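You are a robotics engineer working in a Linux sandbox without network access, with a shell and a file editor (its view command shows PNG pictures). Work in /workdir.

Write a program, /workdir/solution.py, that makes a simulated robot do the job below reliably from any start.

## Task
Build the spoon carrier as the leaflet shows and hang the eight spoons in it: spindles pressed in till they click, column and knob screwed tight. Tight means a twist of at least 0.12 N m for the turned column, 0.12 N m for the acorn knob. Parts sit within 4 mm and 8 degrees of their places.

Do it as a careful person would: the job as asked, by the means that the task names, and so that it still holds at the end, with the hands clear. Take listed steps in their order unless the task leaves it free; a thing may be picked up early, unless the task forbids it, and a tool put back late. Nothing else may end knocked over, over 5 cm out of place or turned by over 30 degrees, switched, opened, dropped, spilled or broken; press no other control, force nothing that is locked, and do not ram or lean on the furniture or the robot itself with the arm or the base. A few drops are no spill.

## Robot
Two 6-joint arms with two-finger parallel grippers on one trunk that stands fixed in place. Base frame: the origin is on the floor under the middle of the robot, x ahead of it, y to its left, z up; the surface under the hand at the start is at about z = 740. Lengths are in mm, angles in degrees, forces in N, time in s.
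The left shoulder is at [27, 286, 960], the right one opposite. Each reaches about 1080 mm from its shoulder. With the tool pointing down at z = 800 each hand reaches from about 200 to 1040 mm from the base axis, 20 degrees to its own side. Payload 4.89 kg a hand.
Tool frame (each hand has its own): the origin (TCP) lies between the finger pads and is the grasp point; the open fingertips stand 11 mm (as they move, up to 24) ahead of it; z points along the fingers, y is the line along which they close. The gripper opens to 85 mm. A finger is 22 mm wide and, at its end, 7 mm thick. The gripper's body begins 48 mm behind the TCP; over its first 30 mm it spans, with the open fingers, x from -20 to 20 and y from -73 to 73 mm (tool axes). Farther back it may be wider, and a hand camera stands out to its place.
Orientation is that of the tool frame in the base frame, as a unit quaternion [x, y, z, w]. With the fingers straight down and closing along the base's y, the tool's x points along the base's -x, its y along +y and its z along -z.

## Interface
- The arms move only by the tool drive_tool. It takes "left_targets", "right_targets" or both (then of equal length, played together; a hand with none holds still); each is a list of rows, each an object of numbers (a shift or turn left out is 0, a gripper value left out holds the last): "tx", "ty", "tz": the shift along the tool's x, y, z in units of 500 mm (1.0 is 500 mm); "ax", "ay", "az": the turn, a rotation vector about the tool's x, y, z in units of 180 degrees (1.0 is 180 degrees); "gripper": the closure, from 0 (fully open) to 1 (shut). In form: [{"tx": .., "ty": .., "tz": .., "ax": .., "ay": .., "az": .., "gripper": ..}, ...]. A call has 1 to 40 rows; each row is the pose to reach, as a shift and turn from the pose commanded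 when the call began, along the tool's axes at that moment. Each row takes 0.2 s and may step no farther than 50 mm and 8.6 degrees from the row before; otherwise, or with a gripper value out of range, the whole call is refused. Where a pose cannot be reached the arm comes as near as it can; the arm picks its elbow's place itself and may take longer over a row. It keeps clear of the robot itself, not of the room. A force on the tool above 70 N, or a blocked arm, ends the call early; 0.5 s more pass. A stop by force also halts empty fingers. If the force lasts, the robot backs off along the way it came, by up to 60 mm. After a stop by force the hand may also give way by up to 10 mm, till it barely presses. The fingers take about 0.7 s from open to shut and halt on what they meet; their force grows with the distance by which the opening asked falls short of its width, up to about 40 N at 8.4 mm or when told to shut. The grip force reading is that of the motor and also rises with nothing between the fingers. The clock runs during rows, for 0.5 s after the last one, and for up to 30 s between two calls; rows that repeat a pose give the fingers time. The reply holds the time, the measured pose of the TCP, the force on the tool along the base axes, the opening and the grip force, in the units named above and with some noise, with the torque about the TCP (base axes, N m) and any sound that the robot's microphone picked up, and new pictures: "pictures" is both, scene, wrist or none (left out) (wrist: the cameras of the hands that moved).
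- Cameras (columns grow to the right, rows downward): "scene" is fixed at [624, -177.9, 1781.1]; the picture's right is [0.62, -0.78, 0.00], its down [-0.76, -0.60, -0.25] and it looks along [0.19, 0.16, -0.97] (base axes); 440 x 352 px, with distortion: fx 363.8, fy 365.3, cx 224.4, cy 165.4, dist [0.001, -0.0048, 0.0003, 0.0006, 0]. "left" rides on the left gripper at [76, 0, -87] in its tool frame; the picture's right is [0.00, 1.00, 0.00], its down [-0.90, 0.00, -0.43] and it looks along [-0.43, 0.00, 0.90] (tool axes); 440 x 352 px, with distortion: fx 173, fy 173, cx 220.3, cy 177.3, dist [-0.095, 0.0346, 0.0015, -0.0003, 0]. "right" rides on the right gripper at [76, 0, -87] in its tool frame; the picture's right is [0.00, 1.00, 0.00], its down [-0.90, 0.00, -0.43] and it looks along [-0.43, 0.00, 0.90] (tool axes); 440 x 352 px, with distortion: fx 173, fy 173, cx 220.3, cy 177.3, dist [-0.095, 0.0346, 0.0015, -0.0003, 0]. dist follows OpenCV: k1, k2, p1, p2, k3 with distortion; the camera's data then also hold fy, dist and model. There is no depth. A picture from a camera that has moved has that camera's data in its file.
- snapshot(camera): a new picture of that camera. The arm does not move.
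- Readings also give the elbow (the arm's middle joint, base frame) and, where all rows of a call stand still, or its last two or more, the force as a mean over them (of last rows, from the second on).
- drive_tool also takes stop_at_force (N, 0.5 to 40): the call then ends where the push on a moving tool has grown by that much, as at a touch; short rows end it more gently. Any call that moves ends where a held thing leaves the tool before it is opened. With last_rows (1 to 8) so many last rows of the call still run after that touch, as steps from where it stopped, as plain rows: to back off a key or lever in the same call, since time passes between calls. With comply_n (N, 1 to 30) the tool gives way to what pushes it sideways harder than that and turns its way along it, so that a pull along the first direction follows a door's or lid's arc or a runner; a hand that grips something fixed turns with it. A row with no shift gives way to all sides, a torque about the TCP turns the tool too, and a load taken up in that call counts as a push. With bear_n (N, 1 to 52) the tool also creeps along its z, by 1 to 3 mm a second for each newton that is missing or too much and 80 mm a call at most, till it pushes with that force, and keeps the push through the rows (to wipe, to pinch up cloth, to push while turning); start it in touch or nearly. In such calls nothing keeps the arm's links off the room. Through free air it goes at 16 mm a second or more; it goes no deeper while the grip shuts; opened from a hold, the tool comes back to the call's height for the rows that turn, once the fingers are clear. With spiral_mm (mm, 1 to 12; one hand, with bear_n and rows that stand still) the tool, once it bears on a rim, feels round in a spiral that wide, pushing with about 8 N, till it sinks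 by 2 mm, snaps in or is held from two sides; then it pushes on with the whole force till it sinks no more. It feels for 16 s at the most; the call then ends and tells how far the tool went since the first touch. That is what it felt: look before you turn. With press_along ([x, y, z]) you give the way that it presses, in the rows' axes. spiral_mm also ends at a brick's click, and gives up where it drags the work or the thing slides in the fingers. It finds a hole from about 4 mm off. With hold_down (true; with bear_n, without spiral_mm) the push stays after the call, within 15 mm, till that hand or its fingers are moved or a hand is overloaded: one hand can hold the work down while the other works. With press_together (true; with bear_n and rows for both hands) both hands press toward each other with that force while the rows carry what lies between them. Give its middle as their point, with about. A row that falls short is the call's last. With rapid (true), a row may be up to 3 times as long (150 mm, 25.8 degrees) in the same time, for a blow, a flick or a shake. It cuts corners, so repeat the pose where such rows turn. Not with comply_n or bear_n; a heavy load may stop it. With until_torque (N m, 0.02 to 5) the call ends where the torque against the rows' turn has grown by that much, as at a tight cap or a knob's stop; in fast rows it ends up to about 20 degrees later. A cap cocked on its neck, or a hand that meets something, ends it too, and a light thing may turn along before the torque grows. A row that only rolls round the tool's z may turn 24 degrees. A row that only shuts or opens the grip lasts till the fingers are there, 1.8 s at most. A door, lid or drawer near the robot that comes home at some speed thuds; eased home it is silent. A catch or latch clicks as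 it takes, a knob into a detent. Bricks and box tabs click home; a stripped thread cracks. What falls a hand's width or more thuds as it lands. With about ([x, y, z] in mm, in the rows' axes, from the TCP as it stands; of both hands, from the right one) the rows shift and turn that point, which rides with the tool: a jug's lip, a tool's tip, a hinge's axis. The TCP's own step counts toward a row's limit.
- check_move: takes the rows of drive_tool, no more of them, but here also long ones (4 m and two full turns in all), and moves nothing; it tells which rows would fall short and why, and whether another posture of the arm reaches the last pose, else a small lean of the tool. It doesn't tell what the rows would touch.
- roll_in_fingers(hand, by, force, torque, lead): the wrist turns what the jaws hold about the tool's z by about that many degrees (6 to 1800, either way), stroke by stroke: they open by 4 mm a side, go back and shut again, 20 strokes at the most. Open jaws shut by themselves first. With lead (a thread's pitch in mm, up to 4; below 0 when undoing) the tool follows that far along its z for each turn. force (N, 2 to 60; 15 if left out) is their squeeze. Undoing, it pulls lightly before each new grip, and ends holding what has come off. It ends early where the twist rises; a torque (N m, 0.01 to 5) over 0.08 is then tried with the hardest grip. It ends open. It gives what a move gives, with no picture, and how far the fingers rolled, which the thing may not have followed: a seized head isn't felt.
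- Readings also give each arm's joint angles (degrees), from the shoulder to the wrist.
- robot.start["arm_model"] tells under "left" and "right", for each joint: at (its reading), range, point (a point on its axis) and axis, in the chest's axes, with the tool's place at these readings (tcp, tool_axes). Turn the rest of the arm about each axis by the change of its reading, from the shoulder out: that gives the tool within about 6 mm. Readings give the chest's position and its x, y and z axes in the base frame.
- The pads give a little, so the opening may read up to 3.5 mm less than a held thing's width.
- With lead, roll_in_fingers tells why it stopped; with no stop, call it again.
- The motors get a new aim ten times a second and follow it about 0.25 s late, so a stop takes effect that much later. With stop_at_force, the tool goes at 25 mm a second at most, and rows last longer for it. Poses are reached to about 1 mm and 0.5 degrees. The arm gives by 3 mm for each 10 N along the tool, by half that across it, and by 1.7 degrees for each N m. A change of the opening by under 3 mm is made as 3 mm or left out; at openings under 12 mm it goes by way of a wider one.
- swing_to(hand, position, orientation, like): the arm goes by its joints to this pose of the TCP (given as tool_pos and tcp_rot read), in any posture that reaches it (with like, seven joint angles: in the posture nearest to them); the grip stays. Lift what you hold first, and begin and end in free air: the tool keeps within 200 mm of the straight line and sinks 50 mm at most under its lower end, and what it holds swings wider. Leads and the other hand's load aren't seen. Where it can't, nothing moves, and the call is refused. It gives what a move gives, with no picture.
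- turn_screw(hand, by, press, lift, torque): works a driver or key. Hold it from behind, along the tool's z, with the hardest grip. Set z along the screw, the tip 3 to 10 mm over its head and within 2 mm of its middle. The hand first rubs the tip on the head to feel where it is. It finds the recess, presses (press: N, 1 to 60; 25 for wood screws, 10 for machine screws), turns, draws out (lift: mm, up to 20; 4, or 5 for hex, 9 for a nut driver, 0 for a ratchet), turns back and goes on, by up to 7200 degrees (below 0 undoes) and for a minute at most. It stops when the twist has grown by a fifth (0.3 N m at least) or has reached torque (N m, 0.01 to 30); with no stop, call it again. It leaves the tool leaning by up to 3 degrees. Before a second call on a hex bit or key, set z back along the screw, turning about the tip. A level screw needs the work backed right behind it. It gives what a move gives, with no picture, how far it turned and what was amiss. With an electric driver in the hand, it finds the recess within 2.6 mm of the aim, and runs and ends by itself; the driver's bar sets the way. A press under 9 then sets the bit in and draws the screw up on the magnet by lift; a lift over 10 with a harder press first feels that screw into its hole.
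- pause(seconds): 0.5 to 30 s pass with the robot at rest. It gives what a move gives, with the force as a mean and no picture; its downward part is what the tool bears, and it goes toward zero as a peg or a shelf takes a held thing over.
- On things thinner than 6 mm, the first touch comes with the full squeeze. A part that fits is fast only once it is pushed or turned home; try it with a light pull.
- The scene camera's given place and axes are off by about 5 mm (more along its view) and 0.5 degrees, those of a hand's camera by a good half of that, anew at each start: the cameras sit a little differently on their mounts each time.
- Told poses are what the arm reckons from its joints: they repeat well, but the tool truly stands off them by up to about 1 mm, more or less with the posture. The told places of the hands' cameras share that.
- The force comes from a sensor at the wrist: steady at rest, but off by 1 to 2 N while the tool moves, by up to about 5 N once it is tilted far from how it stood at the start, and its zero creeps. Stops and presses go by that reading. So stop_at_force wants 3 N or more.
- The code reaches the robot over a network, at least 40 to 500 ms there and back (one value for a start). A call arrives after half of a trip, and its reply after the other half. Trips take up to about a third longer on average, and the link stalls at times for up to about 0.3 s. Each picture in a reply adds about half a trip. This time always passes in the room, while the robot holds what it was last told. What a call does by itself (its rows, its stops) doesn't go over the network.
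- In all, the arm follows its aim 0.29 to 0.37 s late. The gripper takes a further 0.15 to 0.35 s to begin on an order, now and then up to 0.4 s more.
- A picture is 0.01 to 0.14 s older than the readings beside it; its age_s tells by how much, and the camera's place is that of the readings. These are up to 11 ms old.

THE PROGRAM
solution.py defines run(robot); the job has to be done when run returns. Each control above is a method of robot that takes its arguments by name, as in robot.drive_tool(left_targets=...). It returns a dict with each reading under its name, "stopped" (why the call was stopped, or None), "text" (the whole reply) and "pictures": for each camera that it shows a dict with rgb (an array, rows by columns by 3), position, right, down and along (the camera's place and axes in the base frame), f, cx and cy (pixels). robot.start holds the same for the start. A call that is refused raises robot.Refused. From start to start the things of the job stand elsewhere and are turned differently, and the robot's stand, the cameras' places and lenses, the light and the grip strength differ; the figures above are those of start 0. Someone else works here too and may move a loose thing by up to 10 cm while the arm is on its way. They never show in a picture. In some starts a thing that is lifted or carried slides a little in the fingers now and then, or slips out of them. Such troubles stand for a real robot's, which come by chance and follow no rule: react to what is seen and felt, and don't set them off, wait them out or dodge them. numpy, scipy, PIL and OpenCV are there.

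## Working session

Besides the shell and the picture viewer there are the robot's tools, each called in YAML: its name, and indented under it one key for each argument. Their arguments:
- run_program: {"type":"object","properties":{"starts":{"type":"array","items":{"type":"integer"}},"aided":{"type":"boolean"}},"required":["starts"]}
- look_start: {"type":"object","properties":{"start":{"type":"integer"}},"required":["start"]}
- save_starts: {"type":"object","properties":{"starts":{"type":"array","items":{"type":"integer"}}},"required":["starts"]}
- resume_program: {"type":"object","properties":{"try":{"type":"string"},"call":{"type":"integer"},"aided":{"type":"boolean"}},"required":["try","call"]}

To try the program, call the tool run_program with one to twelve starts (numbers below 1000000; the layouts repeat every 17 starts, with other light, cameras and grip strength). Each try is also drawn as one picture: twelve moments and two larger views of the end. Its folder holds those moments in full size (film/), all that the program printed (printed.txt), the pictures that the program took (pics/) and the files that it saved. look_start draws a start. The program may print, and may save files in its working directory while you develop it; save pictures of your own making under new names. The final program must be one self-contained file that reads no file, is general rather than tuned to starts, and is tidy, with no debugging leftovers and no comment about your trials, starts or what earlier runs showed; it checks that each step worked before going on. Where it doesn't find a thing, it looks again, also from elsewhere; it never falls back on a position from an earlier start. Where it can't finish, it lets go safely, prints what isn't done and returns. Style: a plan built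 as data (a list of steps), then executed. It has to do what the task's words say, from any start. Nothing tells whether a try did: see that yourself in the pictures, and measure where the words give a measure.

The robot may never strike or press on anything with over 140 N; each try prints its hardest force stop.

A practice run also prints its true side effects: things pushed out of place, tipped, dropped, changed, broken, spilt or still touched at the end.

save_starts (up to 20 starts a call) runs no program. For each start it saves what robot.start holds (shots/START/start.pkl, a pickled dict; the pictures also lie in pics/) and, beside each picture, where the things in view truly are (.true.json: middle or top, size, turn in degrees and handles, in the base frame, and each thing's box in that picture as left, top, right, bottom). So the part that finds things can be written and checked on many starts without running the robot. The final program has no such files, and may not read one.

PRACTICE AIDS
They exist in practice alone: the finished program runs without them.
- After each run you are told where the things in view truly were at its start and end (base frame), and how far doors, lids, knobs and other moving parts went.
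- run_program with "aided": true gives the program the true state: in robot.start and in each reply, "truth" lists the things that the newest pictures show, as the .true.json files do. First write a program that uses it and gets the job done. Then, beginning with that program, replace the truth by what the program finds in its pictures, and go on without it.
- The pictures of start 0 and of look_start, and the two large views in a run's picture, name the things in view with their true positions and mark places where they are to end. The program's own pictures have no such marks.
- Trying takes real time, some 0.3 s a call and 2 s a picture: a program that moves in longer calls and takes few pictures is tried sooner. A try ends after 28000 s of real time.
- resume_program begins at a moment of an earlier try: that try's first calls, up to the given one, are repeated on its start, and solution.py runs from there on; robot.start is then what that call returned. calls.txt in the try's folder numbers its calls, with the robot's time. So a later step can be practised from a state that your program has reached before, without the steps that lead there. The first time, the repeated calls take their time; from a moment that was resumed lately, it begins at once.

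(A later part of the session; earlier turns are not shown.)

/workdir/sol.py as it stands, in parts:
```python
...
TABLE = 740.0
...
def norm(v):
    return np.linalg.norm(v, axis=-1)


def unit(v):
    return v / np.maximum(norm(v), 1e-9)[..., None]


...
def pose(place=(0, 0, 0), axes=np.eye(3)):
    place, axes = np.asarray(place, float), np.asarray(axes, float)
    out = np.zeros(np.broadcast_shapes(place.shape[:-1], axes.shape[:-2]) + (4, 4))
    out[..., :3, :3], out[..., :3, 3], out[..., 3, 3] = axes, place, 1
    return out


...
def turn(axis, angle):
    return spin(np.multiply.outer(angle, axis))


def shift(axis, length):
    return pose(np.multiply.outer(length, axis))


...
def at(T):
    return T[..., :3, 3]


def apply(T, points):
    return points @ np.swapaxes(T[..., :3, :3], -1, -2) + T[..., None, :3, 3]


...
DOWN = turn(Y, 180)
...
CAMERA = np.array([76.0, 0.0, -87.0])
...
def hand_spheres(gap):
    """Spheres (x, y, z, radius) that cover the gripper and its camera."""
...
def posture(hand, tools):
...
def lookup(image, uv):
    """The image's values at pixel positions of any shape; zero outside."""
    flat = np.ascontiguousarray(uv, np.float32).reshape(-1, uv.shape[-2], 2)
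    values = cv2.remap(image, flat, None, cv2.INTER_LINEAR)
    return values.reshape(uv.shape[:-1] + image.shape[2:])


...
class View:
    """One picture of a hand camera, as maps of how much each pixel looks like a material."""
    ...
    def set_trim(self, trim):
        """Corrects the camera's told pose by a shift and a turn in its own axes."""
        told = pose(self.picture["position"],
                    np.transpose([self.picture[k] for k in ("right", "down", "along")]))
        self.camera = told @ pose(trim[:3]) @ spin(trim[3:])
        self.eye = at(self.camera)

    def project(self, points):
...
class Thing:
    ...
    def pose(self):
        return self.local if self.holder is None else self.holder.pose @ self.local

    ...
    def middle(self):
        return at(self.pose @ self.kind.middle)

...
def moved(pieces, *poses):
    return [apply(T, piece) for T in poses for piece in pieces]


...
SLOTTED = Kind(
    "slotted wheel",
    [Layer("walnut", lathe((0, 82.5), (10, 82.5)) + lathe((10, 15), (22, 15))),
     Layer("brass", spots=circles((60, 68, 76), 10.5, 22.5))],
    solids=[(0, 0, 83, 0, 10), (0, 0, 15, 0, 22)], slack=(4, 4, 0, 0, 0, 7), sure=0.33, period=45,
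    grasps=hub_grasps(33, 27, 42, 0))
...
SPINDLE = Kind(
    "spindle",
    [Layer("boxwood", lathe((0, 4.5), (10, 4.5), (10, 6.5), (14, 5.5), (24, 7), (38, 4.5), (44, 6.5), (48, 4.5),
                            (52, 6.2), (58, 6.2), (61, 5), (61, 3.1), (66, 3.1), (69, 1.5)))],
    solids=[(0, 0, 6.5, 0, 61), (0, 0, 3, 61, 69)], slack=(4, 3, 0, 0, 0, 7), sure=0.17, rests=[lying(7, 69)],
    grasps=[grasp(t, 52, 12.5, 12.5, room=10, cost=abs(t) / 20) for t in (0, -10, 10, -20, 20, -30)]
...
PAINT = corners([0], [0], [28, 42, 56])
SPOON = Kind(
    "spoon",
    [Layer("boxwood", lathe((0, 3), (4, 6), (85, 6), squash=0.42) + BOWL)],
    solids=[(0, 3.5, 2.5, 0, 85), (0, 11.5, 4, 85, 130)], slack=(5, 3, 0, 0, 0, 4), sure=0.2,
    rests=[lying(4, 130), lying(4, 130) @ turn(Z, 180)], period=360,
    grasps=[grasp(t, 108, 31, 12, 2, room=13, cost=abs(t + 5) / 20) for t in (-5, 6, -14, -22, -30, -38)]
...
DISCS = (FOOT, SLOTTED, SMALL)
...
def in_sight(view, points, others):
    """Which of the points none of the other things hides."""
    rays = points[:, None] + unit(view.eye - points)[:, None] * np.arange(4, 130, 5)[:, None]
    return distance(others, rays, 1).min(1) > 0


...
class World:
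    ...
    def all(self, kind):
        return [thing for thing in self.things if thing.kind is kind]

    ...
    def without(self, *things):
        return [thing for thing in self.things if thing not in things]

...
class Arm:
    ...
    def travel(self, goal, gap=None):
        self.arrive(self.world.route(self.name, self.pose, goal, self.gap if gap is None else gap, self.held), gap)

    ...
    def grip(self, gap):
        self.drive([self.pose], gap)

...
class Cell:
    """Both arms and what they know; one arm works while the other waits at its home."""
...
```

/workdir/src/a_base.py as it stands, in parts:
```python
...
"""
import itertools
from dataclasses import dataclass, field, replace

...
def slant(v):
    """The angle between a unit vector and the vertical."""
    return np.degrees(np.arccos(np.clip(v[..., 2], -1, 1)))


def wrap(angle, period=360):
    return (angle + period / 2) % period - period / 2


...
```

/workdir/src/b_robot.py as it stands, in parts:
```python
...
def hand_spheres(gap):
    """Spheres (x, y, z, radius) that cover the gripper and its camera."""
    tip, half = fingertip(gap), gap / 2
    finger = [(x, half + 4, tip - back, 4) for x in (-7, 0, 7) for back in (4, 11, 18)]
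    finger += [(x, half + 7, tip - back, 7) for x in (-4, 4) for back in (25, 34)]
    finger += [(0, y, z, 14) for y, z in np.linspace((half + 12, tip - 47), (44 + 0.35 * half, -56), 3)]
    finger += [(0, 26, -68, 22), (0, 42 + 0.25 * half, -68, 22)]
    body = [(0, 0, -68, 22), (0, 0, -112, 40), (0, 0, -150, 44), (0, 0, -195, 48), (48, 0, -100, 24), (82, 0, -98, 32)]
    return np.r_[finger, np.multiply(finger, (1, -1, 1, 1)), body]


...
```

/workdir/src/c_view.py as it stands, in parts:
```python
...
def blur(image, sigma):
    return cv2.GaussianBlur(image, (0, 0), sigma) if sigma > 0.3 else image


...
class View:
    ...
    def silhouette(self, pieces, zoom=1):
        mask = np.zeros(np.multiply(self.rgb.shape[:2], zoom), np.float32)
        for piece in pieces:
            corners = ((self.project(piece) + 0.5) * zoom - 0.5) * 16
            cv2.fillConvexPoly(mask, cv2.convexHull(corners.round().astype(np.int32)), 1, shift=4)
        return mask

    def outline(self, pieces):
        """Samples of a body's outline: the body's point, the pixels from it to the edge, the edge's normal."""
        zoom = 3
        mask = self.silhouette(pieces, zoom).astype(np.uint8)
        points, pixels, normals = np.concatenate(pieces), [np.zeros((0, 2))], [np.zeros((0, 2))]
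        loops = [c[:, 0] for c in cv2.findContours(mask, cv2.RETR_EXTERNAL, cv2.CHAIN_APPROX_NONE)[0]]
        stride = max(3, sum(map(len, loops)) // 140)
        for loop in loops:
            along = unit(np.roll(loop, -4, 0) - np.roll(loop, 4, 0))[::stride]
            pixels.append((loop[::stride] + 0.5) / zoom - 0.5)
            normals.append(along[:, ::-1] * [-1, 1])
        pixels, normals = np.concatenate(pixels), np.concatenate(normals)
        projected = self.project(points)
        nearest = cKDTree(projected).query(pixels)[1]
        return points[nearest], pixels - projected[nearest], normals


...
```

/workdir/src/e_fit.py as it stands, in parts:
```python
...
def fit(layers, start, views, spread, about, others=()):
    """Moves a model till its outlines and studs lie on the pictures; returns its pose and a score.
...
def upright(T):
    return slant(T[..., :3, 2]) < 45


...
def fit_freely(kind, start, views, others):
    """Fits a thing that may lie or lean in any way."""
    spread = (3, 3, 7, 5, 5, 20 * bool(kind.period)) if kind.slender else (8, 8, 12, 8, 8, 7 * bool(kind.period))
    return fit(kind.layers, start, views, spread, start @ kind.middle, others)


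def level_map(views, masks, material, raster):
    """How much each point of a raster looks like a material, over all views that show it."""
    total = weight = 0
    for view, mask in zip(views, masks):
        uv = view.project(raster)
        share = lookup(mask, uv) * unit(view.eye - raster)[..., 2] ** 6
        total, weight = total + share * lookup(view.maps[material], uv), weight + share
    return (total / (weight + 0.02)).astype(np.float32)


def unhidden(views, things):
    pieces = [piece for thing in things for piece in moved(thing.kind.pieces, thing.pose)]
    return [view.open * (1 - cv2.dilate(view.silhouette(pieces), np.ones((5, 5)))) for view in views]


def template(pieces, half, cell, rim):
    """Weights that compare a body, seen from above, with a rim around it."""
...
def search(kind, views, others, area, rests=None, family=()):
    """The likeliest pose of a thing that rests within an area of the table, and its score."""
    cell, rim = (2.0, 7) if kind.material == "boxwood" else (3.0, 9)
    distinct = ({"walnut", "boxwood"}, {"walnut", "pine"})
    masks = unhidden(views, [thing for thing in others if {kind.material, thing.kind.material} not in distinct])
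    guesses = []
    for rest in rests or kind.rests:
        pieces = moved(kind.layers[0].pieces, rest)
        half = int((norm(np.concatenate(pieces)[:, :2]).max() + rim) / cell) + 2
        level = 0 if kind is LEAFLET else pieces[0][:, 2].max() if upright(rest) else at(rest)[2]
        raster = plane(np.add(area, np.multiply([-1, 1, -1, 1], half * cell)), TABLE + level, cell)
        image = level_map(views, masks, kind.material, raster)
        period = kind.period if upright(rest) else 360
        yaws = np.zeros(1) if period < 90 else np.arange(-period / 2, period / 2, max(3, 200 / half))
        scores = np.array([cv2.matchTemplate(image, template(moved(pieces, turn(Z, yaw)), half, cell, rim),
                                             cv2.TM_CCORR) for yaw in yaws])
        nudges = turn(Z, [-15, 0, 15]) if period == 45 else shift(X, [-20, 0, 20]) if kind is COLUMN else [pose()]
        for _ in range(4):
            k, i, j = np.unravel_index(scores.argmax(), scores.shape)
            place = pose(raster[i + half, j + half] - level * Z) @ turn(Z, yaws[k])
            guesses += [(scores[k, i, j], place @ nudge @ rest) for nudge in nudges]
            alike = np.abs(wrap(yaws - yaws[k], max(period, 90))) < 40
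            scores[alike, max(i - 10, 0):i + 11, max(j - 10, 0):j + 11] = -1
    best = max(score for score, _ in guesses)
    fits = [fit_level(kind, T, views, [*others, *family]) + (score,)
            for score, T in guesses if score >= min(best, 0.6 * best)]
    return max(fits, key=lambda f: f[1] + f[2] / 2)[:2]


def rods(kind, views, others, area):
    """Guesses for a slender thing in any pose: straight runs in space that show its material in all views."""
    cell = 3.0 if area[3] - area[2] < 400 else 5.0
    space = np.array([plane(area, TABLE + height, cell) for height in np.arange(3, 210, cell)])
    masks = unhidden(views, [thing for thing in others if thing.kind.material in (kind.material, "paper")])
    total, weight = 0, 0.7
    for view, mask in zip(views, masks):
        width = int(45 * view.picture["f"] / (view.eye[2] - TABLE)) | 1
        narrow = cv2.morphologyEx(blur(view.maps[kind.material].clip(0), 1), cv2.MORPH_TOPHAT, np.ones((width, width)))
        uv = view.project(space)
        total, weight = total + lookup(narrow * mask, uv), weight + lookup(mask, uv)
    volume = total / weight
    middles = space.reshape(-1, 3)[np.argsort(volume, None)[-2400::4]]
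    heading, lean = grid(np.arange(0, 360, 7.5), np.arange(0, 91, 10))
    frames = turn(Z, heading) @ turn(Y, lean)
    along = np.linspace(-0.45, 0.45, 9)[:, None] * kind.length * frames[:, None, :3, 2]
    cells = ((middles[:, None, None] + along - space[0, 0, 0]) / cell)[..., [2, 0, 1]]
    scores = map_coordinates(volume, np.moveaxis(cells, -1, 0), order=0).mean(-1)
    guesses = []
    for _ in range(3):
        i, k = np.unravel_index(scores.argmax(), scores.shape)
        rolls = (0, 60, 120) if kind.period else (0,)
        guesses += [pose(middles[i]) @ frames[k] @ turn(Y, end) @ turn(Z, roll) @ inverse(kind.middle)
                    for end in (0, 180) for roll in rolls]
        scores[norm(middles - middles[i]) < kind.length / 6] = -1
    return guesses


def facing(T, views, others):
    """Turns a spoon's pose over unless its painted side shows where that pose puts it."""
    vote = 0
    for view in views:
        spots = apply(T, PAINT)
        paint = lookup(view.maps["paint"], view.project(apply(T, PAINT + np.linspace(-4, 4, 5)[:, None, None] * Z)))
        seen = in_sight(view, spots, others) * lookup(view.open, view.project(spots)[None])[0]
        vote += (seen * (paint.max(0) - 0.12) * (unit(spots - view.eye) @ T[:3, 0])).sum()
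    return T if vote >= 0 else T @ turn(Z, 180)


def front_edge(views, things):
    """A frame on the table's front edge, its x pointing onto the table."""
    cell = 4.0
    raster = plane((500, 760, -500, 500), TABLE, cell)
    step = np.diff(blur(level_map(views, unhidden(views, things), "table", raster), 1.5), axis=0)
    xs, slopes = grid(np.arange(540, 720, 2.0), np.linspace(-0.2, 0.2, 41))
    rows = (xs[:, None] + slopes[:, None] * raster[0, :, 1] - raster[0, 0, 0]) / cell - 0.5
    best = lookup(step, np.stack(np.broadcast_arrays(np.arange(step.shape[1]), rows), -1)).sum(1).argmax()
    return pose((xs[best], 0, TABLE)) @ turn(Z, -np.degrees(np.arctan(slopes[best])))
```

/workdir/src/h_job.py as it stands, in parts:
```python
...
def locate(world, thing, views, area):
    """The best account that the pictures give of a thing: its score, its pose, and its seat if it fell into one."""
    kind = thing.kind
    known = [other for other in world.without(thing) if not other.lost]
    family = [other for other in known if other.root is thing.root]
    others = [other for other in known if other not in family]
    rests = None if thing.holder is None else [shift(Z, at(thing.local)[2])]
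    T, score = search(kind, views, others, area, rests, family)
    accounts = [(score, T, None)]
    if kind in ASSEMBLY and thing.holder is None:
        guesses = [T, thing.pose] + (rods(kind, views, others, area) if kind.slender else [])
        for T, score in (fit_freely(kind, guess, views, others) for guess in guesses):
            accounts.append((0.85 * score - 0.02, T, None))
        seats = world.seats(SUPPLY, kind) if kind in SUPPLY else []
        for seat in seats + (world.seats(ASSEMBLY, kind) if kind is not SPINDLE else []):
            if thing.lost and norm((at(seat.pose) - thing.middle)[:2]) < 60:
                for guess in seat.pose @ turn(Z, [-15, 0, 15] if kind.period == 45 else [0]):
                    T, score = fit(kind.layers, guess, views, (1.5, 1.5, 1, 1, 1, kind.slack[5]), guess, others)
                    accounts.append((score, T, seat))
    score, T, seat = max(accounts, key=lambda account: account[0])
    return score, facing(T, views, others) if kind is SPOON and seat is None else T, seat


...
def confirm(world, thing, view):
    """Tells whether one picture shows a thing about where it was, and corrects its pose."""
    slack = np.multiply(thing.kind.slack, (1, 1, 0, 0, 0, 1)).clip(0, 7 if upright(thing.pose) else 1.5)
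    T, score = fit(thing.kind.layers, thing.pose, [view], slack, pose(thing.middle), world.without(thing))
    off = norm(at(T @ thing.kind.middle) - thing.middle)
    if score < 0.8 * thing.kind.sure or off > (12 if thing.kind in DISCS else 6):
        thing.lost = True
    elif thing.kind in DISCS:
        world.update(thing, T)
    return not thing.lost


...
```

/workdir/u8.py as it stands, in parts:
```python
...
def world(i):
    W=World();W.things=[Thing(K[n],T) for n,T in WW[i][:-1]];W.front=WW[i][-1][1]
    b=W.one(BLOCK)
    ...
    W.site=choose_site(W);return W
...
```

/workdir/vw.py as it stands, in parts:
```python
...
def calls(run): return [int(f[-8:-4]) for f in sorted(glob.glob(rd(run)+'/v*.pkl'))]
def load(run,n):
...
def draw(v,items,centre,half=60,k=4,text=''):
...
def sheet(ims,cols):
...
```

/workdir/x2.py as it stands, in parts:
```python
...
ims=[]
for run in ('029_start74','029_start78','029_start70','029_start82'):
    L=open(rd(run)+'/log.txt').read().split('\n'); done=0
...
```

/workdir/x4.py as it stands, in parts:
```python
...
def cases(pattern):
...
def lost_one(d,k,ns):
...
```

View /workdir/tmp/m.png

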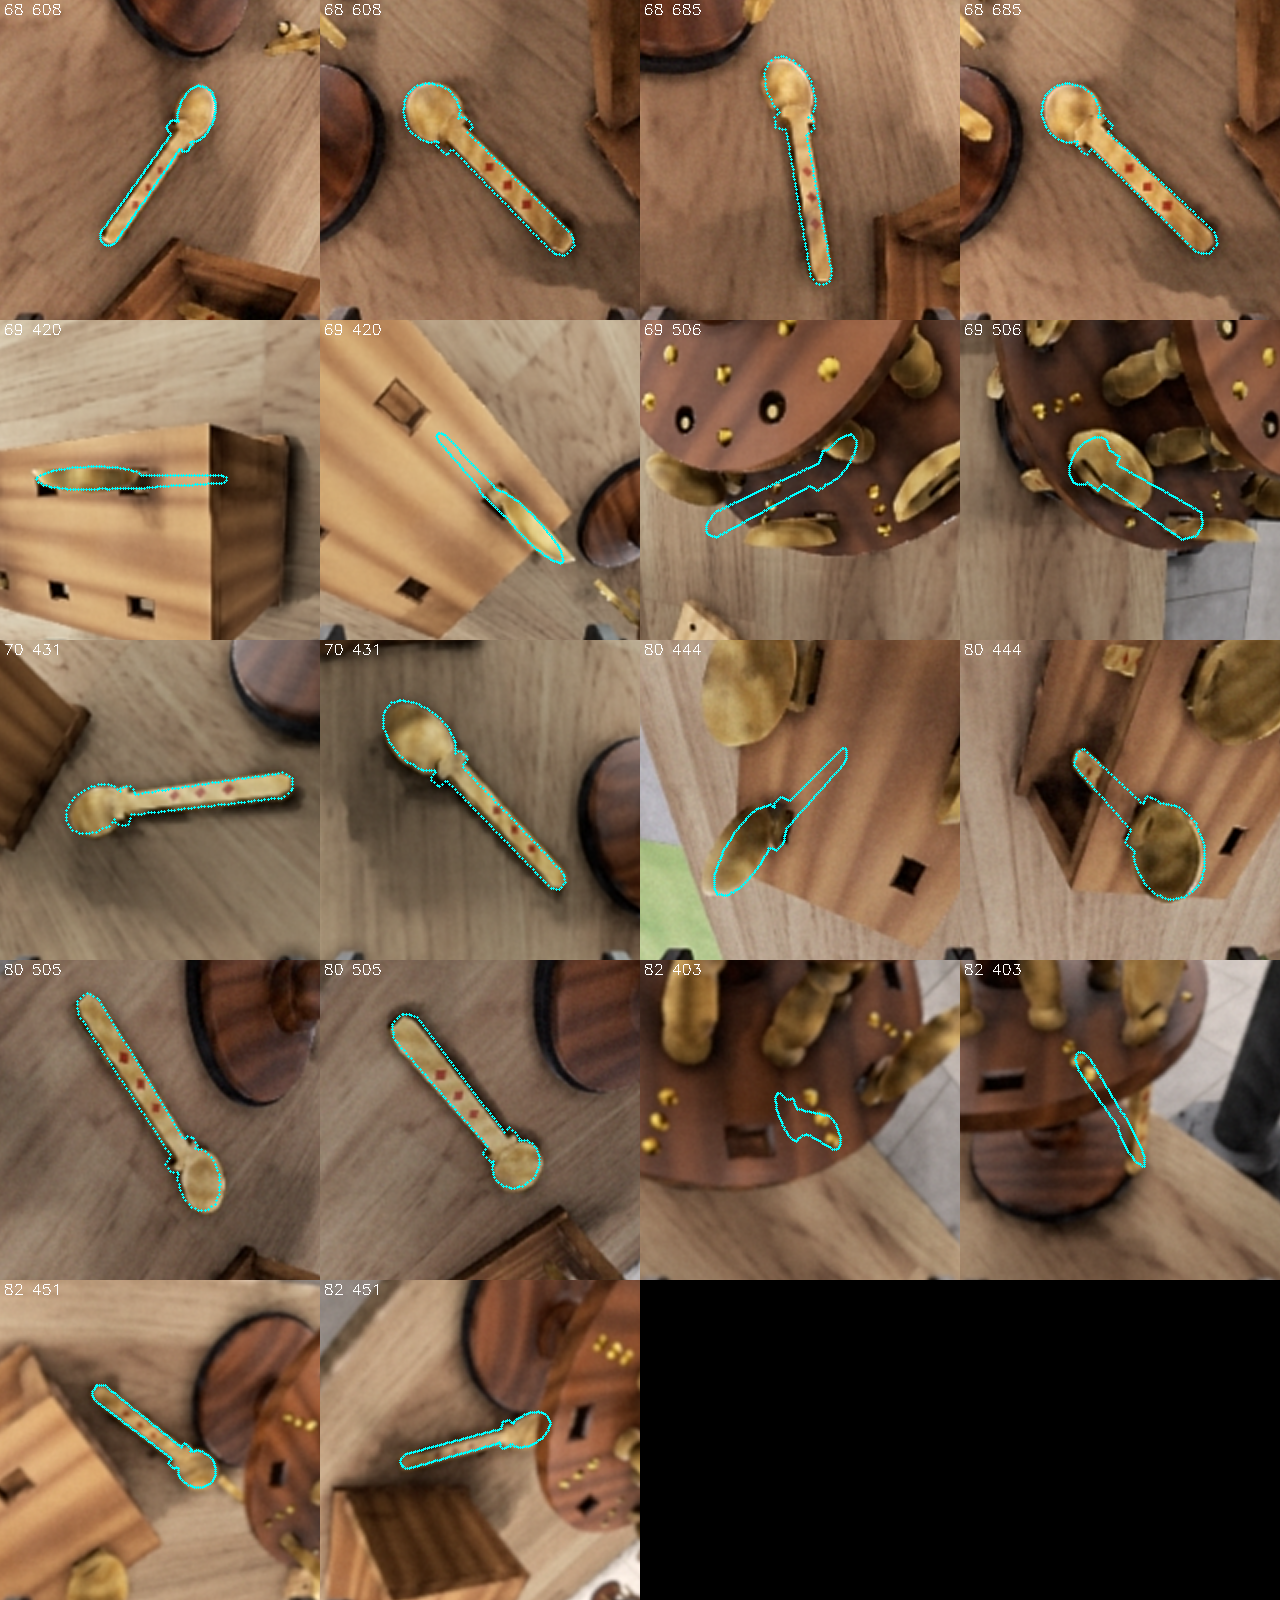

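```bash
cd /workdir && cat > x5.py <<'E'
from vw import *
import re
ims=[]
d='029_start68'
for n in (315,):
    v,w,arm=load(d,n); th=[t for t in w.all(SPINDLE) if t.holder is None][0]
    ims.append(draw(v,[(th.kind.layers,th.pose)],th.middle,half=53,k=3,text=n))
# views of spoon handles from the back (+x side) and front
best={1:[], -1:[]}
for d in ('029_start68','029_start82','029_start69','029_start80'):
    for n in calls(d)[-70::2]:
        v,w,arm=load(d,n)
        for th in w.all(SPOON):
            if th.holder is None or th.holder is arm or th.lost: continue
            p=apply(th.pose,PAINT); c=unit(v.eye-p[1])@th.pose[:3,0]; uv=v.project(p)
            if abs(c)>.55 and th.holder.kind is SLOTTED and in_sight(v,p,w.without(th)).all() and lookup(v.open,uv[None]).min()>.9:
                best[int(np.sign(c))].append((norm(v.eye-p[1])/abs(c),d,n,w.things.index(th)))
for sgn,cnt in ((1,5),(-1,2)):
    for q,d,n,i in sorted(best[sgn])[:cnt]:
        v,w,arm=load(d,n); ims.append(draw(v,[],apply(w.things[i].pose,PAINT)[1],half=53,k=3,text=f'{"back" if sgn>0 else "front"} {d[-2:]} {n}'))
sheet(ims,4)
E
python x5.py
```

```text
(no output)
```

View /workdir/tmp/m.png

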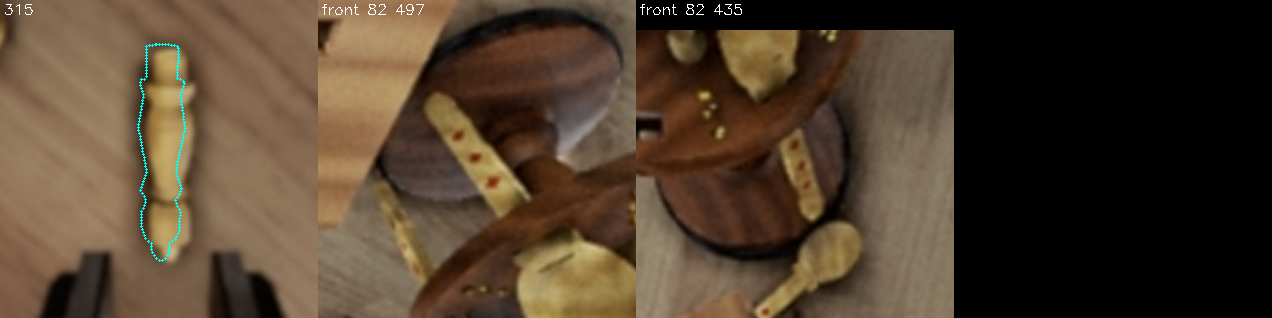

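```bash
cd /workdir && grep -B3 "fingers met something" runs/029_start68/log.txt | grep "stop_at" | sed -e 's/  */ /g' | cut -c1-110; grep "^PICK spindle left grasp 1[0-9]\|^PICK spindle .* grasp [6-9]" runs/029_start68/log.txt; ls runs/029_start68 | head -30 | tr '\n' ' '; ls runs/029_start68/film; grep -n "^31[5-8]" runs/029_start68/calls.txt | cut -c1-200
```

```text
 317 825s l drive 11 {'stop_at_force': 7} [788.7 66.6 778.5] lean2 F [0.6 0.8 0.8] Tz-0.01 gap 23.9 STOP stopp
 339 864s l drive 11 {'stop_at_force': 7} [789.1 67.7 778.5] lean2 F [0.4 0.5 0.6] Tz0.00 gap 24.4 STOP stoppe
 361 901s l drive 11 {'stop_at_force': 7} [789.7 66.9 779. ] lean2 F [0.4 0.7 1.2] Tz-0.02 gap 24.4 STOP stopp
 413 1003s l drive 11 {'stop_at_force': 7} [788.4 66.7 778.6] lean2 F [0. 0.8 0.6] Tz0.01 gap 24.4 STOP stoppe
 435 1041s l drive 11 {'stop_at_force': 7} [788.9 66. 778.7] lean2 F [0.4 0.7 1.4] Tz0.00 gap 24.7 STOP stoppe
PICK spindle left grasp 12 [801.5  77.9 747. ] -> [676.7  26.3 854.5] slotted wheel
PICK spindle left grasp 12 [801.   77.9 747. ] -> [676.5  26.3 854.5] slotted wheel
PICK spindle left grasp 12 [801.5  78.2 747. ] -> [676.2  26.3 854.5] slotted wheel
PICK spindle left grasp 12 [800.8  78.  747. ] -> [676.6  25.8 854.5] slotted wheel
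PICK spindle left grasp 12 [800.9  77.9 747. ] -> [676.6  26.5 854.5] slotted wheel
calls.txt film film.png log.txt pics printed.txt s00.pkl s01.pkl s02.pkl s03.pkl s04.pkl s05.pkl s06.pkl s07.pkl s08.pkl s09.pkl s10.pkl s11.pkl s12.pkl s13.pkl s14.pkl s15.pkl s16.pkl s17.pkl s18.pkl s19.pkl s20.pkl s21.pkl s22.pkl s23.pkl 00_0s.png
01_41s.png
02_92s.png
03_152s.png
04_225s.png
05_313s.png
06_560s.png
07_789s.png
08_1029s.png
09_1379s.png
10_1615s.png
11_1883s.png
315:315 821.1 s snapshot
316:316 822.4 s drive_tool
317:317 825.0 s drive_tool
318:318 826.5 s drive_tool
```

```bash
cd /workdir && cp solution.py tmp/dev_solution.py && cat sol.py > solution.py && cat >> solution.py <<'E'

def run(robot):
    import pickle
    cell = Cell(robot); L, R = cell.arms["left"], cell.arms["right"]
    cell.world.front = pose((602, 0, TABLE))
    R.travel(pose((600, -100, 950)) @ DOWN)
    cam = pose((600, 110, 1030), np.transpose([[0, 0, 1], [-1, 0, 0], [0, -1, 0]]))
    tool = cam @ turn(Y, 25.5) @ pose(-CAMERA)
    robot.swing_to(hand="left", position=at(tool).tolist(), orientation=Rotation.from_matrix(tool[:3, :3]).as_quat().tolist())
    out = []
    for yaw, gap in ((0, 25), (90, 25), (90, 44), (45, 25)):
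        R.travel(pose((600, -100, 950)) @ turn(Z, yaw) @ DOWN, gap); R.grip(gap)
        out.append((robot.snapshot(camera="left")["pictures"]["left"], R.pose, R.gap))
    pickle.dump(out, open("body.pkl", "wb"))
E
python - <<'E'
import sys; sys.path.insert(0,'/workdir')
from sol import *
cam = pose((600, 110, 1030), np.transpose([[0, 0, 1], [-1, 0, 0], [0, -1, 0]])); print(np.linalg.det(cam[:3,:3]))
tool = cam @ turn(Y, 25.5) @ pose(-CAMERA); print(tool.round(2), posture('left',tool).possible, tool[:3,:3]@[-.43,0,.9])
E
```

```text
1.0
[[ 0.0000e+00 -1.0000e+00  0.0000e+00  6.0000e+02]
 [ 4.3000e-01  0.0000e+00 -9.0000e-01 -1.2400e+00]
 [ 9.0000e-01  0.0000e+00  4.3000e-01  9.9886e+02]
 [ 0.0000e+00  0.0000e+00  0.0000e+00  1.0000e+00]] True [ 0.00000000e+00 -9.97446528e-01 -6.51685143e-04]
```

```bash
cd /workdir && sed -i 's/cam = pose((600, 110, 1030)/cam = pose((640, 170, 1030)/; s/for yaw, gap in ((0, 25), (90, 25), (90, 44), (45, 25))/for yaw, gap in ((0, 25), (-90, 25), (-90, 44), (-45, 25))/' solution.py && python - <<'E'
import sys; sys.path.insert(0,'/workdir')
from sol import *
print(apply(pose((600, -100, 950)) @ turn(Z, -90) @ DOWN, CAMERA[None]))
E
```

```text
[[ 600.  -24. 1037.]]
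```

```bash
cd /workdir && sed -i 's/((0, 25), (-90, 25), (-90, 44), (-45, 25))/((0, 25), (90, 25), (90, 44), (45, 25))/; s/cam = pose((640, 170, 1030)/cam = pose((620, 125, 1030)/' solution.py
```

```text
(no output)
```

run_program:
  starts: [68]
  aided: true

```text
start 68: the program crashed; ended at 3 s after 2 calls; force stops 0; side effects: none; picture: runs/030_start68/film.png
truly, at the start (base frame, mm): round foot middle [889.0, -42.0, 766.0], turned -79.0 degrees; slotted wheel middle [749.0, 339.0, 751.0], turned -71.0 degrees; small wheel middle [715.0, 21.0, 751.0], turned -55.0 degrees; boxwood spoon middle [831.0, -181.0, 829.0], turned -101.0 degrees; boxwood spoon middle [820.0, -236.0, 829.0], turned -101.0 degrees; boxwood spoon middle [809.0, -291.0, 829.0], turned -101.0 degrees; boxwood spoon middle [798.0, -346.0, 829.0], turned -101.0 degrees; boxwood spoon middle [885.0, -192.0, 829.0], turned -101.0 degrees; boxwood spoon middle [875.0, -247.0, 829.0], turned -101.0 degrees; boxwood spoon middle [864.0, -302.0, 829.0], turned -101.0 degrees; boxwood spoon middle [853.0, -357.0, 829.0], turned -101.0 degrees; turned column middle [987.0, 207.0, 755.0], turned 155.0 degrees; acorn knob middle [976.0, -257.0, 753.0], turned -86.0 degrees; turned spindle middle [913.0, 300.0, 781.0], turned -98.0 degrees; turned spindle middle [907.0, 262.0, 781.0], turned -98.0 degrees; turned spindle middle [902.0, 224.0, 781.0], turned -98.0 degrees
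truly, at the end (base frame, mm): round foot middle [889.0, -42.0, 766.0], turned -79.0 degrees; slotted wheel middle [749.0, 339.0, 751.0], turned -71.0 degrees; small wheel middle [715.0, 21.0, 751.0], turned -55.0 degrees; boxwood spoon middle [831.0, -181.0, 829.0], turned -101.0 degrees; boxwood spoon middle [820.0, -236.0, 829.0], turned -101.0 degrees; boxwood spoon middle [809.0, -291.0, 829.0], turned -101.0 degrees; boxwood spoon middle [798.0, -346.0, 829.0], turned -101.0 degrees; boxwood spoon middle [885.0, -192.0, 829.0], turned -101.0 degrees; boxwood spoon middle [875.0, -247.0, 829.0], turned -101.0 degrees; boxwood spoon middle [864.0, -302.0, 829.0], turned -101.0 degrees; boxwood spoon middle [853.0, -357.0, 829.0], turned -101.0 degrees; turned column middle [987.0, 207.0, 755.0], turned 155.0 degrees; acorn knob middle [976.0, -257.0, 753.0], turned -86.0 degrees; turned spindle middle [913.0, 300.0, 781.0], turned -98.0 degrees; turned spindle middle [907.0, 262.0, 781.0], turned -98.0 degrees; turned spindle middle [902.0, 224.0, 781.0], turned -98.0 degrees
Traceback (most recent call last):
  File "solution.py", line 1571, in run
    robot.swing_to(hand="left", position=at(tool).tolist(), orientation=Rotation.from_matrix(tool[:3, :3]).as_quat().tolist())
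    ~~~~~~~~~~~~~~^^^^^^^^^^^^^^^^^^^^^^^^^^^^^^^^^^^^^^^^^^^^^^^^^^^^^^^^^^^^^^^^^^^^^^^^^^^^^^^^^^^^^^^^^^^^^^^^^^^^^^^^^^^^
Refused: it found no way there; nothing moved
```

```bash
cd /workdir && cat sol.py > solution.py && cat >> solution.py <<'E'

def run(robot):
    import pickle
    cell = Cell(robot); L, R = cell.arms["left"], cell.arms["right"]
    cell.world.front = pose((602, 0, TABLE))
    base = pose((520, -60, 900)) @ turn(X, 50) @ DOWN
    R.travel(base)
    target = at(base @ shift(Z, -80))
    tool = pose(target) @ turn(X, -40) @ DOWN @ shift(Z, -225) @ turn(Y, 15) @ pose(-CAMERA)
    L.travel(tool)
    out = []
    for yaw, gap in ((0, 25), (-90, 25), (-90, 44), (-45, 25)):
        R.travel(base @ turn(Z, yaw), gap); R.grip(gap)
        out.append((robot.snapshot(camera="left")["pictures"]["left"], R.pose, R.gap))
    pickle.dump(out, open("body.pkl", "wb"))
E
python - <<'E'
import sys; sys.path.insert(0,'/workdir')
from sol import *
np.set_printoptions(precision=1,suppress=True)
base = pose((520, -60, 900)) @ turn(X, 50) @ DOWN; target = at(base @ shift(Z, -80))
tool = pose(target) @ turn(X, -40) @ DOWN @ shift(Z, -225) @ turn(Y, 15) @ pose(-CAMERA)
print(base[:3,2],target,at(tool),posture('left',tool).possible,posture('right',base@turn(Z,[0,-90,-45])).possible,apply(base@turn(Z,-90),CAMERA[None]))
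E
```

```text
[ 0.   0.8 -0.6] [ 520.  -121.3  951.4] [ 570.9  -43.3 1044.3] True [ True  True  True] [[ 520.  -175.5  897.7]]
```

run_program:
  starts: [68]
  aided: true

```text
start 68: the program ran to its end; ended at 22 s after 14 calls; force stops 0; side effects: none; picture: runs/031_start68/film.png
truly, at the start (base frame, mm): round foot middle [889.0, -42.0, 766.0], turned -79.0 degrees; slotted wheel middle [749.0, 339.0, 751.0], turned -71.0 degrees; small wheel middle [715.0, 21.0, 751.0], turned -55.0 degrees; boxwood spoon middle [831.0, -181.0, 829.0], turned -101.0 degrees; boxwood spoon middle [820.0, -236.0, 829.0], turned -101.0 degrees; boxwood spoon middle [809.0, -291.0, 829.0], turned -101.0 degrees; boxwood spoon middle [798.0, -346.0, 829.0], turned -101.0 degrees; boxwood spoon middle [885.0, -192.0, 829.0], turned -101.0 degrees; boxwood spoon middle [875.0, -247.0, 829.0], turned -101.0 degrees; boxwood spoon middle [864.0, -302.0, 829.0], turned -101.0 degrees; boxwood spoon middle [853.0, -357.0, 829.0], turned -101.0 degrees; turned column middle [987.0, 207.0, 755.0], turned 155.0 degrees; acorn knob middle [976.0, -257.0, 753.0], turned -86.0 degrees; turned spindle middle [913.0, 300.0, 781.0], turned -98.0 degrees; turned spindle middle [907.0, 262.0, 781.0], turned -98.0 degrees; turned spindle middle [902.0, 224.0, 781.0], turned -98.0 degrees
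truly, at the end (base frame, mm): round foot middle [889.0, -42.0, 766.0], turned -79.0 degrees; slotted wheel middle [749.0, 339.0, 751.0], turned -71.0 degrees; small wheel middle [715.0, 21.0, 751.0], turned -55.0 degrees; boxwood spoon middle [831.0, -181.0, 829.0], turned -101.0 degrees; boxwood spoon middle [820.0, -236.0, 829.0], turned -101.0 degrees; boxwood spoon middle [809.0, -291.0, 829.0], turned -101.0 degrees; boxwood spoon middle [798.0, -346.0, 829.0], turned -101.0 degrees; boxwood spoon middle [885.0, -192.0, 829.0], turned -101.0 degrees; boxwood spoon middle [875.0, -247.0, 829.0], turned -101.0 degrees; boxwood spoon middle [864.0, -302.0, 829.0], turned -101.0 degrees; boxwood spoon middle [853.0, -357.0, 829.0], turned -101.0 degrees; turned column middle [987.0, 207.0, 755.0], turned 155.0 degrees; acorn knob middle [976.0, -257.0, 753.0], turned -86.0 degrees; turned spindle middle [913.0, 300.0, 781.0], turned -98.0 degrees; turned spindle middle [907.0, 262.0, 781.0], turned -98.0 degrees; turned spindle middle [902.0, 224.0, 781.0], turned -98.0 degrees
```

```bash
cd /workdir && cat > x6.py <<'E'
from vw import *
out=pickle.load(open(sorted(glob.glob('runs/03*_start68/body.pkl'))[-1],'rb'))
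trim=pickle.load(open('runs/029_start68/s01.pkl','rb'))['cams']['left'][0]
ims=[]
for pic,T,gap in out:
    v=View.__new__(View); v.picture=pic; v.set_trim(trim); k=3
    im=cv2.resize(np.clip((pic['rgb'][...,::-1]/255.)**.55*255,0,255).astype(np.uint8),None,fx=k,fy=k,interpolation=cv2.INTER_CUBIC)
    mask=np.zeros(im.shape[:2],np.uint8)
    d=unit(np.random.default_rng(0).normal(size=(300,3)))
    for s in hand_spheres(gap):
        uv=(v.project(apply(T,s[:3]+s[3]*d))+.5)*k-.5; cv2.fillConvexPoly(mask,cv2.convexHull(uv.round().astype(np.int32)),1)
    cv2.drawContours(im,cv2.findContours(mask,cv2.RETR_LIST,cv2.CHAIN_APPROX_NONE)[0],-1,(255,255,0),1)
    side=unit(np.cross(T[:3,2],at(T)-v.eye))
    for z in range(-200,21,20):
        for r in (-60,-50,-40,0,40,50,60):
            u=(v.project(at(T)+T[:3,2]*z+side*r)+.5)*k-.5; cv2.circle(im,tuple(map(int,u.round())),2 if z%100 else 3,(0,0,255),-1)
    c=(v.project(at(T@shift(Z,-80)))*k).astype(int); ims.append(np.pad(im,((300,300),(320,320),(0,0)))[c[1]+40:c[1]+520,c[0]:c[0]+640])
sheet(ims,2)
E
python x6.py
```

```text
(no output)
```

View /workdir/tmp/m.png

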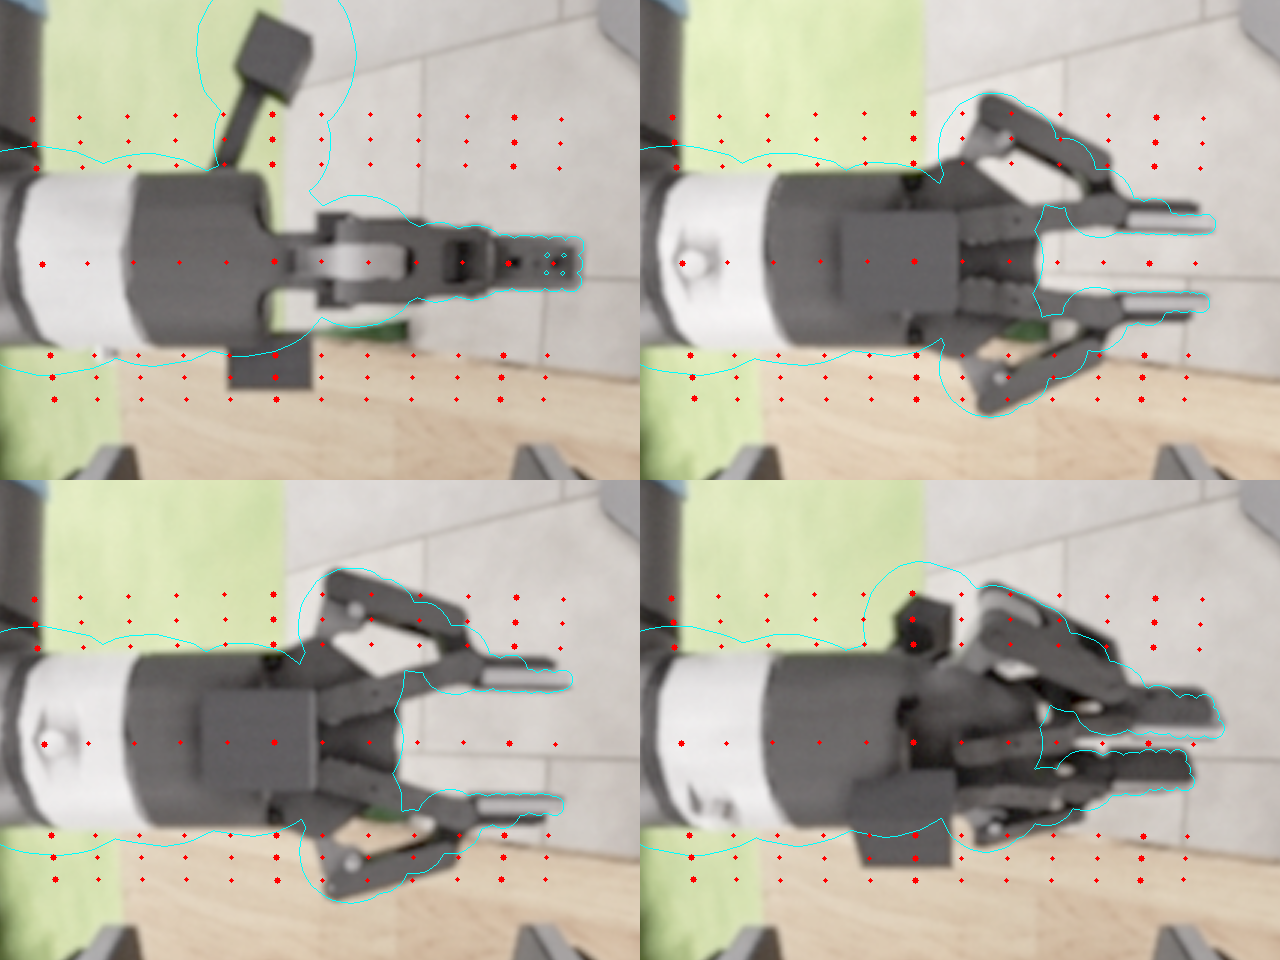

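```bash
cd /workdir && cp -r src src_old2 && python - <<'E'
def sub(p,a,b,n=1):
    s=open('src/'+p).read(); assert s.count(a)>=1,(p,a); open('src/'+p,'w').write(s.replace(a,b) if n==0 else s.replace(a,b,n))
sub('b_robot.py','''    body = [(0, 0, -68, 22), (0, 0, -112, 40), (0, 0, -150, 44), (0, 0, -195, 48), (48, 0, -100, 24), (82, 0, -98, 32)]
    return np.r_[finger, np.multiply(finger, (1, -1, 1, 1)), body]''',
'''    side = finger + [(-42, 8, -93, 17), (-42, 8, -111, 17)]
    body = [(0, 0, -68, 22), (0, 0, -112, 40), (0, 0, -150, 44), (0, 0, -195, 48), (52, 0, -114, 16), (84, 0, -99, 29)]
    return np.r_[side, np.multiply(side, (1, -1, 1, 1)), body]''')
sub('a_base.py','import itertools\n','import copy\nimport itertools\n')
sub('c_view.py','''    def outline(self, pieces):''','''    def without(self, things):
        """The same picture with the things blanked out."""
        view = copy.copy(self)
        hidden = self.silhouette([piece for thing in things for piece in moved(thing.kind.pieces, thing.pose)])
        view.open = self.open * (1 - cv2.dilate(hidden, np.ones((5, 5))))
        return view

    def outline(self, pieces):''')
sub('e_fit.py','''def level_map(views, masks, material, raster):
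    """How much each point of a raster looks like a material, over all views that show it."""
    total = weight = 0
    for view, mask in zip(views, masks):
        uv = view.project(raster)
        share = lookup(mask, uv) *''','''def level_map(views, material, raster):
    """How much each point of a raster looks like a material, over all views that show it."""
    total = weight = 0
    for view in views:
        uv = view.project(raster)
        share = lookup(view.open, uv) *''')
sub('e_fit.py','''def unhidden(views, things):
    pieces = [piece for thing in things for piece in moved(thing.kind.pieces, thing.pose)]
    return [view.open * (1 - cv2.dilate(view.silhouette(pieces), np.ones((5, 5)))) for view in views]


''','')
sub('e_fit.py','''    masks = unhidden(views, [thing for thing in others if {kind.material, thing.kind.material} not in distinct])
''','''    alike = [thing for thing in others if {kind.material, thing.kind.material} not in distinct]
    bare = [view.without(alike) for view in views]
''')
sub('e_fit.py','level_map(views, masks, kind.material, raster)','level_map(bare, kind.material, raster)')
sub('e_fit.py','''            alike = np.abs(wrap(yaws - yaws[k], max(period, 90))) < 40
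            scores[alike,''','''            similar = np.abs(wrap(yaws - yaws[k], max(period, 90))) < 40
            scores[similar,''')
sub('e_fit.py','def rods(kind, views, others, area):','def rods(kind, views, area):')
sub('e_fit.py','''    masks = unhidden(views, [thing for thing in others if thing.kind.material in (kind.material, "paper")])
    total, weight = 0, 0.7
    for view, mask in zip(views, masks):''','''    total, weight = 0, 0.7
    for view in views:''')
sub('e_fit.py','total + lookup(narrow * mask, uv), weight + lookup(mask, uv)','total + lookup(narrow * view.open, uv), weight + lookup(view.open, uv)')
sub('e_fit.py','level_map(views, unhidden(views, things), "table", raster)','level_map([view.without(things) for view in views], "table", raster)')
sub('e_fit.py','''def facing(''','''def filled(kind, T, views, others):
    """The share of a thing's axis that shows its material."""
    axis = apply(T, np.outer(np.linspace(0.06, 0.88, 12) * kind.length, Z))
    shown = seen = 0
    for view in views:
        uv = view.project(axis)[None]
        visible = in_sight(view, axis, others) * lookup(view.open, uv)[0]
        shown += visible @ (lookup(blur(view.maps[kind.material], 0.8), uv)[0] / 0.2).clip(0, 1)
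        seen += visible.sum()
    return shown / max(seen, 12)


def facing(''')
sub('h_job.py','''    others = [other for other in known if other not in family]
''','''    others = [other for other in known if other not in family]
    alike = [other for other in others if other.kind.material in (kind.material, "paper")]
    views = [view.without(alike) for view in views]
''')
sub('h_job.py','rods(kind, views, others, area)','rods(kind, views, area)')
sub('h_job.py','''    slack = np.multiply(thing.kind.slack, (1, 1, 0, 0, 0, 1)).clip(0, 7 if upright(thing.pose) else 1.5)
    T, score = fit(thing.kind.layers, thing.pose, [view], slack, pose(thing.middle), world.without(thing))
    off = norm(at(T @ thing.kind.middle) - thing.middle)
    if score < 0.8 * thing.kind.sure or off > (12 if thing.kind in DISCS else 6):
''','''    slack = np.multiply(thing.kind.slack, (1, 1, 0, 0, 0, 1)).clip(0, 7 if thing.kind in DISCS else 1.5)
    T, score = fit(thing.kind.layers, thing.pose, [view], slack, pose(thing.middle), world.without(thing))
    if score < 0.8 * thing.kind.sure or norm(at(T @ thing.kind.middle) - thing.middle) > 12:
''')
E
sh build.sh; python sigcheck.py | grep -v " top$"
cat > x7.py <<'E'
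from x4 import *
# every locate call after a drop: the accounts with score and fill
import time
for d,k,ns,p in cases(sys.argv[1]):
    if d.endswith('71') and ns[0]>300: continue
    v,w,th=lost_one(d,k,ns); kind=th.kind
    for group in (ns[:3],ns[-3:]):
        v,w,_=load(d,group[-1]); th=w.things[[i for i,t in enumerate(load(d,ns[0])[1].things) if t.lost and t.kind.name==k][0]]
        views=[load(d,n)[0] for n in group]; area=np.repeat(th.middle[:2],2)+(-140,140,-140,140)
        others=[o for o in w.without(th) if not o.lost]; alike=[o for o in others if o.kind.material in (kind.material,'paper')]
        vs=[v.without(alike) for v in views]
        acc=[search(kind,vs,others,area)]+[fit_freely(kind,g,vs,others) for g in rods(kind,vs,area)]
        top=[acc[0]]+sorted(acc[1:],key=lambda a:-a[1])[:2]
        print(d[-2:],k[:5],group[-1],' | '.join(f'{at(T@kind.middle).round().astype(int)} t{slant(T[:3,2]):.0f} s{s:.2f} f{filled(kind,T,vs,others):.2f}' for T,s in top),flush=True)
        if len(ns)==3: break
E
time python x7.py '029_start*'
```

```text
68 spind 271 [801  78 747] t90 s0.25 f0.97 | [802  77 745] t99 s0.27 f1.00 | [802  77 744] t95 s0.27 f1.00
68 spind 302 [801  78 747] t90 s0.23 f1.00 | [801  76 744] t91 s0.26 f1.00 | [801  77 745] t94 s0.26 f1.00
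68 spoon 577 [ 766 -113  744] t90 s0.29 f0.95 | [ 767 -112  739] t92 s0.30 f0.95 | [ 767 -112  740] t90 s0.30 f0.95
68 spoon 608 [ 766 -115  744] t90 s0.27 f0.96 | [ 768 -112  739] t89 s0.31 f0.98 | [ 768 -112  740] t89 s0.31 f0.99
68 spoon 652 [792   0 744] t90 s0.20 f0.39 | [695  -3 874] t149 s0.15 f0.00 | [697  -6 868] t152 s0.10 f0.00
68 spoon 685 [ 766 -115  744] t90 s0.29 f0.97 | [ 768 -112  742] t91 s0.30 f0.91 | [ 768 -112  740] t93 s0.30 f0.92
69 spind 182 [734 273 747] t90 s0.08 f0.19 | [880 228 776] t178 s0.26 f1.00 | [881 228 777] t1 s0.26 f1.00
69 spoon 420 [ 655 -291  744] t90 s0.07 f0.00 | [ 773 -205  830] t30 s0.34 f0.85 | [ 773 -206  828] t150 s0.32 f0.95
69 spoon 477 [ 681 -193  744] t90 s0.26 f0.83 | [ 681 -193  749] t95 s0.26 f0.87 | [ 680 -193  748] t97 s0.26 f0.84
69 spoon 506 [795 -98 744] t90 s0.11 f0.18 | [765 -43 864] t142 s0.27 f0.23 | [713  36 833] t165 s0.26 f0.42
70 spind 192 [ 648 -162  747] t90 s0.07 f0.00 | [624  54 868] t89 s0.35 f1.00 | [625  51 869] t88 s0.32 f1.00
70 spind 222 [728 -93 747] t90 s0.13 f0.08 | [625  51 872] t89 s0.35 f1.00 | [628  51 871] t92 s0.31 f1.00
70 spoon 402 [814  13 744] t90 s0.34 f0.96 | [814  12 746] t92 s0.35 f0.91 | [814  12 746] t93 s0.35 f0.92
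70 spoon 431 [813  15 744] t90 s0.28 f0.86 | [813  15 746] t91 s0.30 f0.88 | [813  15 745] t91 s0.29 f0.86
71 spind 262 [ 712 -119  747] t90 s0.12 f0.21 | [695 -89 824] t60 s0.00 f0.00 | [695 -89 824] t120 s0.00 f0.00
71 spind 292 [ 746 -104  747] t90 s0.06 f0.14 | [702  26 894] t3 s0.57 f1.00 | [702  26 894] t3 s0.57 f1.00
73 spind 181 [761  63 747] t90 s0.30 f1.00 | [760  65 753] t78 s0.36 f1.00 | [760  66 753] t75 s0.36 f1.00
73 spind 211 [758  62 747] t90 s0.29 f1.00 | [758  63 751] t85 s0.32 f1.00 | [746  53 748] t86 s0.32 f1.00
80 spind 281 [789  66 747] t90 s0.08 f0.22 | [650   2 872] t93 s0.38 f0.93 | [655   5 872] t89 s0.34 f0.91
80 spind 310 [670 139 747] t90 s0.00 f0.00 | [646  -1 872] t93 s0.43 f1.00 | [647  -1 871] t84 s0.36 f1.00
80 spoon 444 [ 654 -425  744] t90 s0.05 f0.22 | [ 778 -291  829] t3 s0.34 f1.00 | [ 779 -292  829] t6 s0.32 f1.00
80 spoon 475 [689 -85 744] t90 s0.26 f0.92 | [691 -29 829] t139 s0.22 f0.00 | [699 -28 831] t39 s0.20 f0.00
80 spoon 505 [688 -84 744] t90 s0.31 f0.87 | [688 -85 746] t88 s0.34 f0.85 | [689 -85 747] t86 s0.34 f0.83
82 spind 149 [949 235 747] t90 s0.08 f0.87 | [927 242 759] t96 s0.26 f1.00 | [926 242 760] t96 s0.26 f1.00
82 spoon 374 [744  98 744] t90 s0.06 f0.07 | [668  43 830] t159 s0.25 f0.29 | [668  42 829] t160 s0.25 f0.31
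82 spoon 403 [618  58 744] t90 s0.17 f0.33 | [639  67 781] t138 s0.19 f0.42 | [642  68 784] t135 s0.17 f0.33
82 spoon 421 [715   6 744] t90 s0.38 f0.93 | [714   5 745] t87 s0.40 f0.98 | [715   5 745] t84 s0.40 f0.98
82 spoon 451 [715   8 744] t90 s0.30 f0.93 | [714   8 745] t89 s0.31 f0.93 | [715   8 745] t88 s0.30 f0.93
real	1m7.753s
user	1m5.986s
sys	0m2.963s
```

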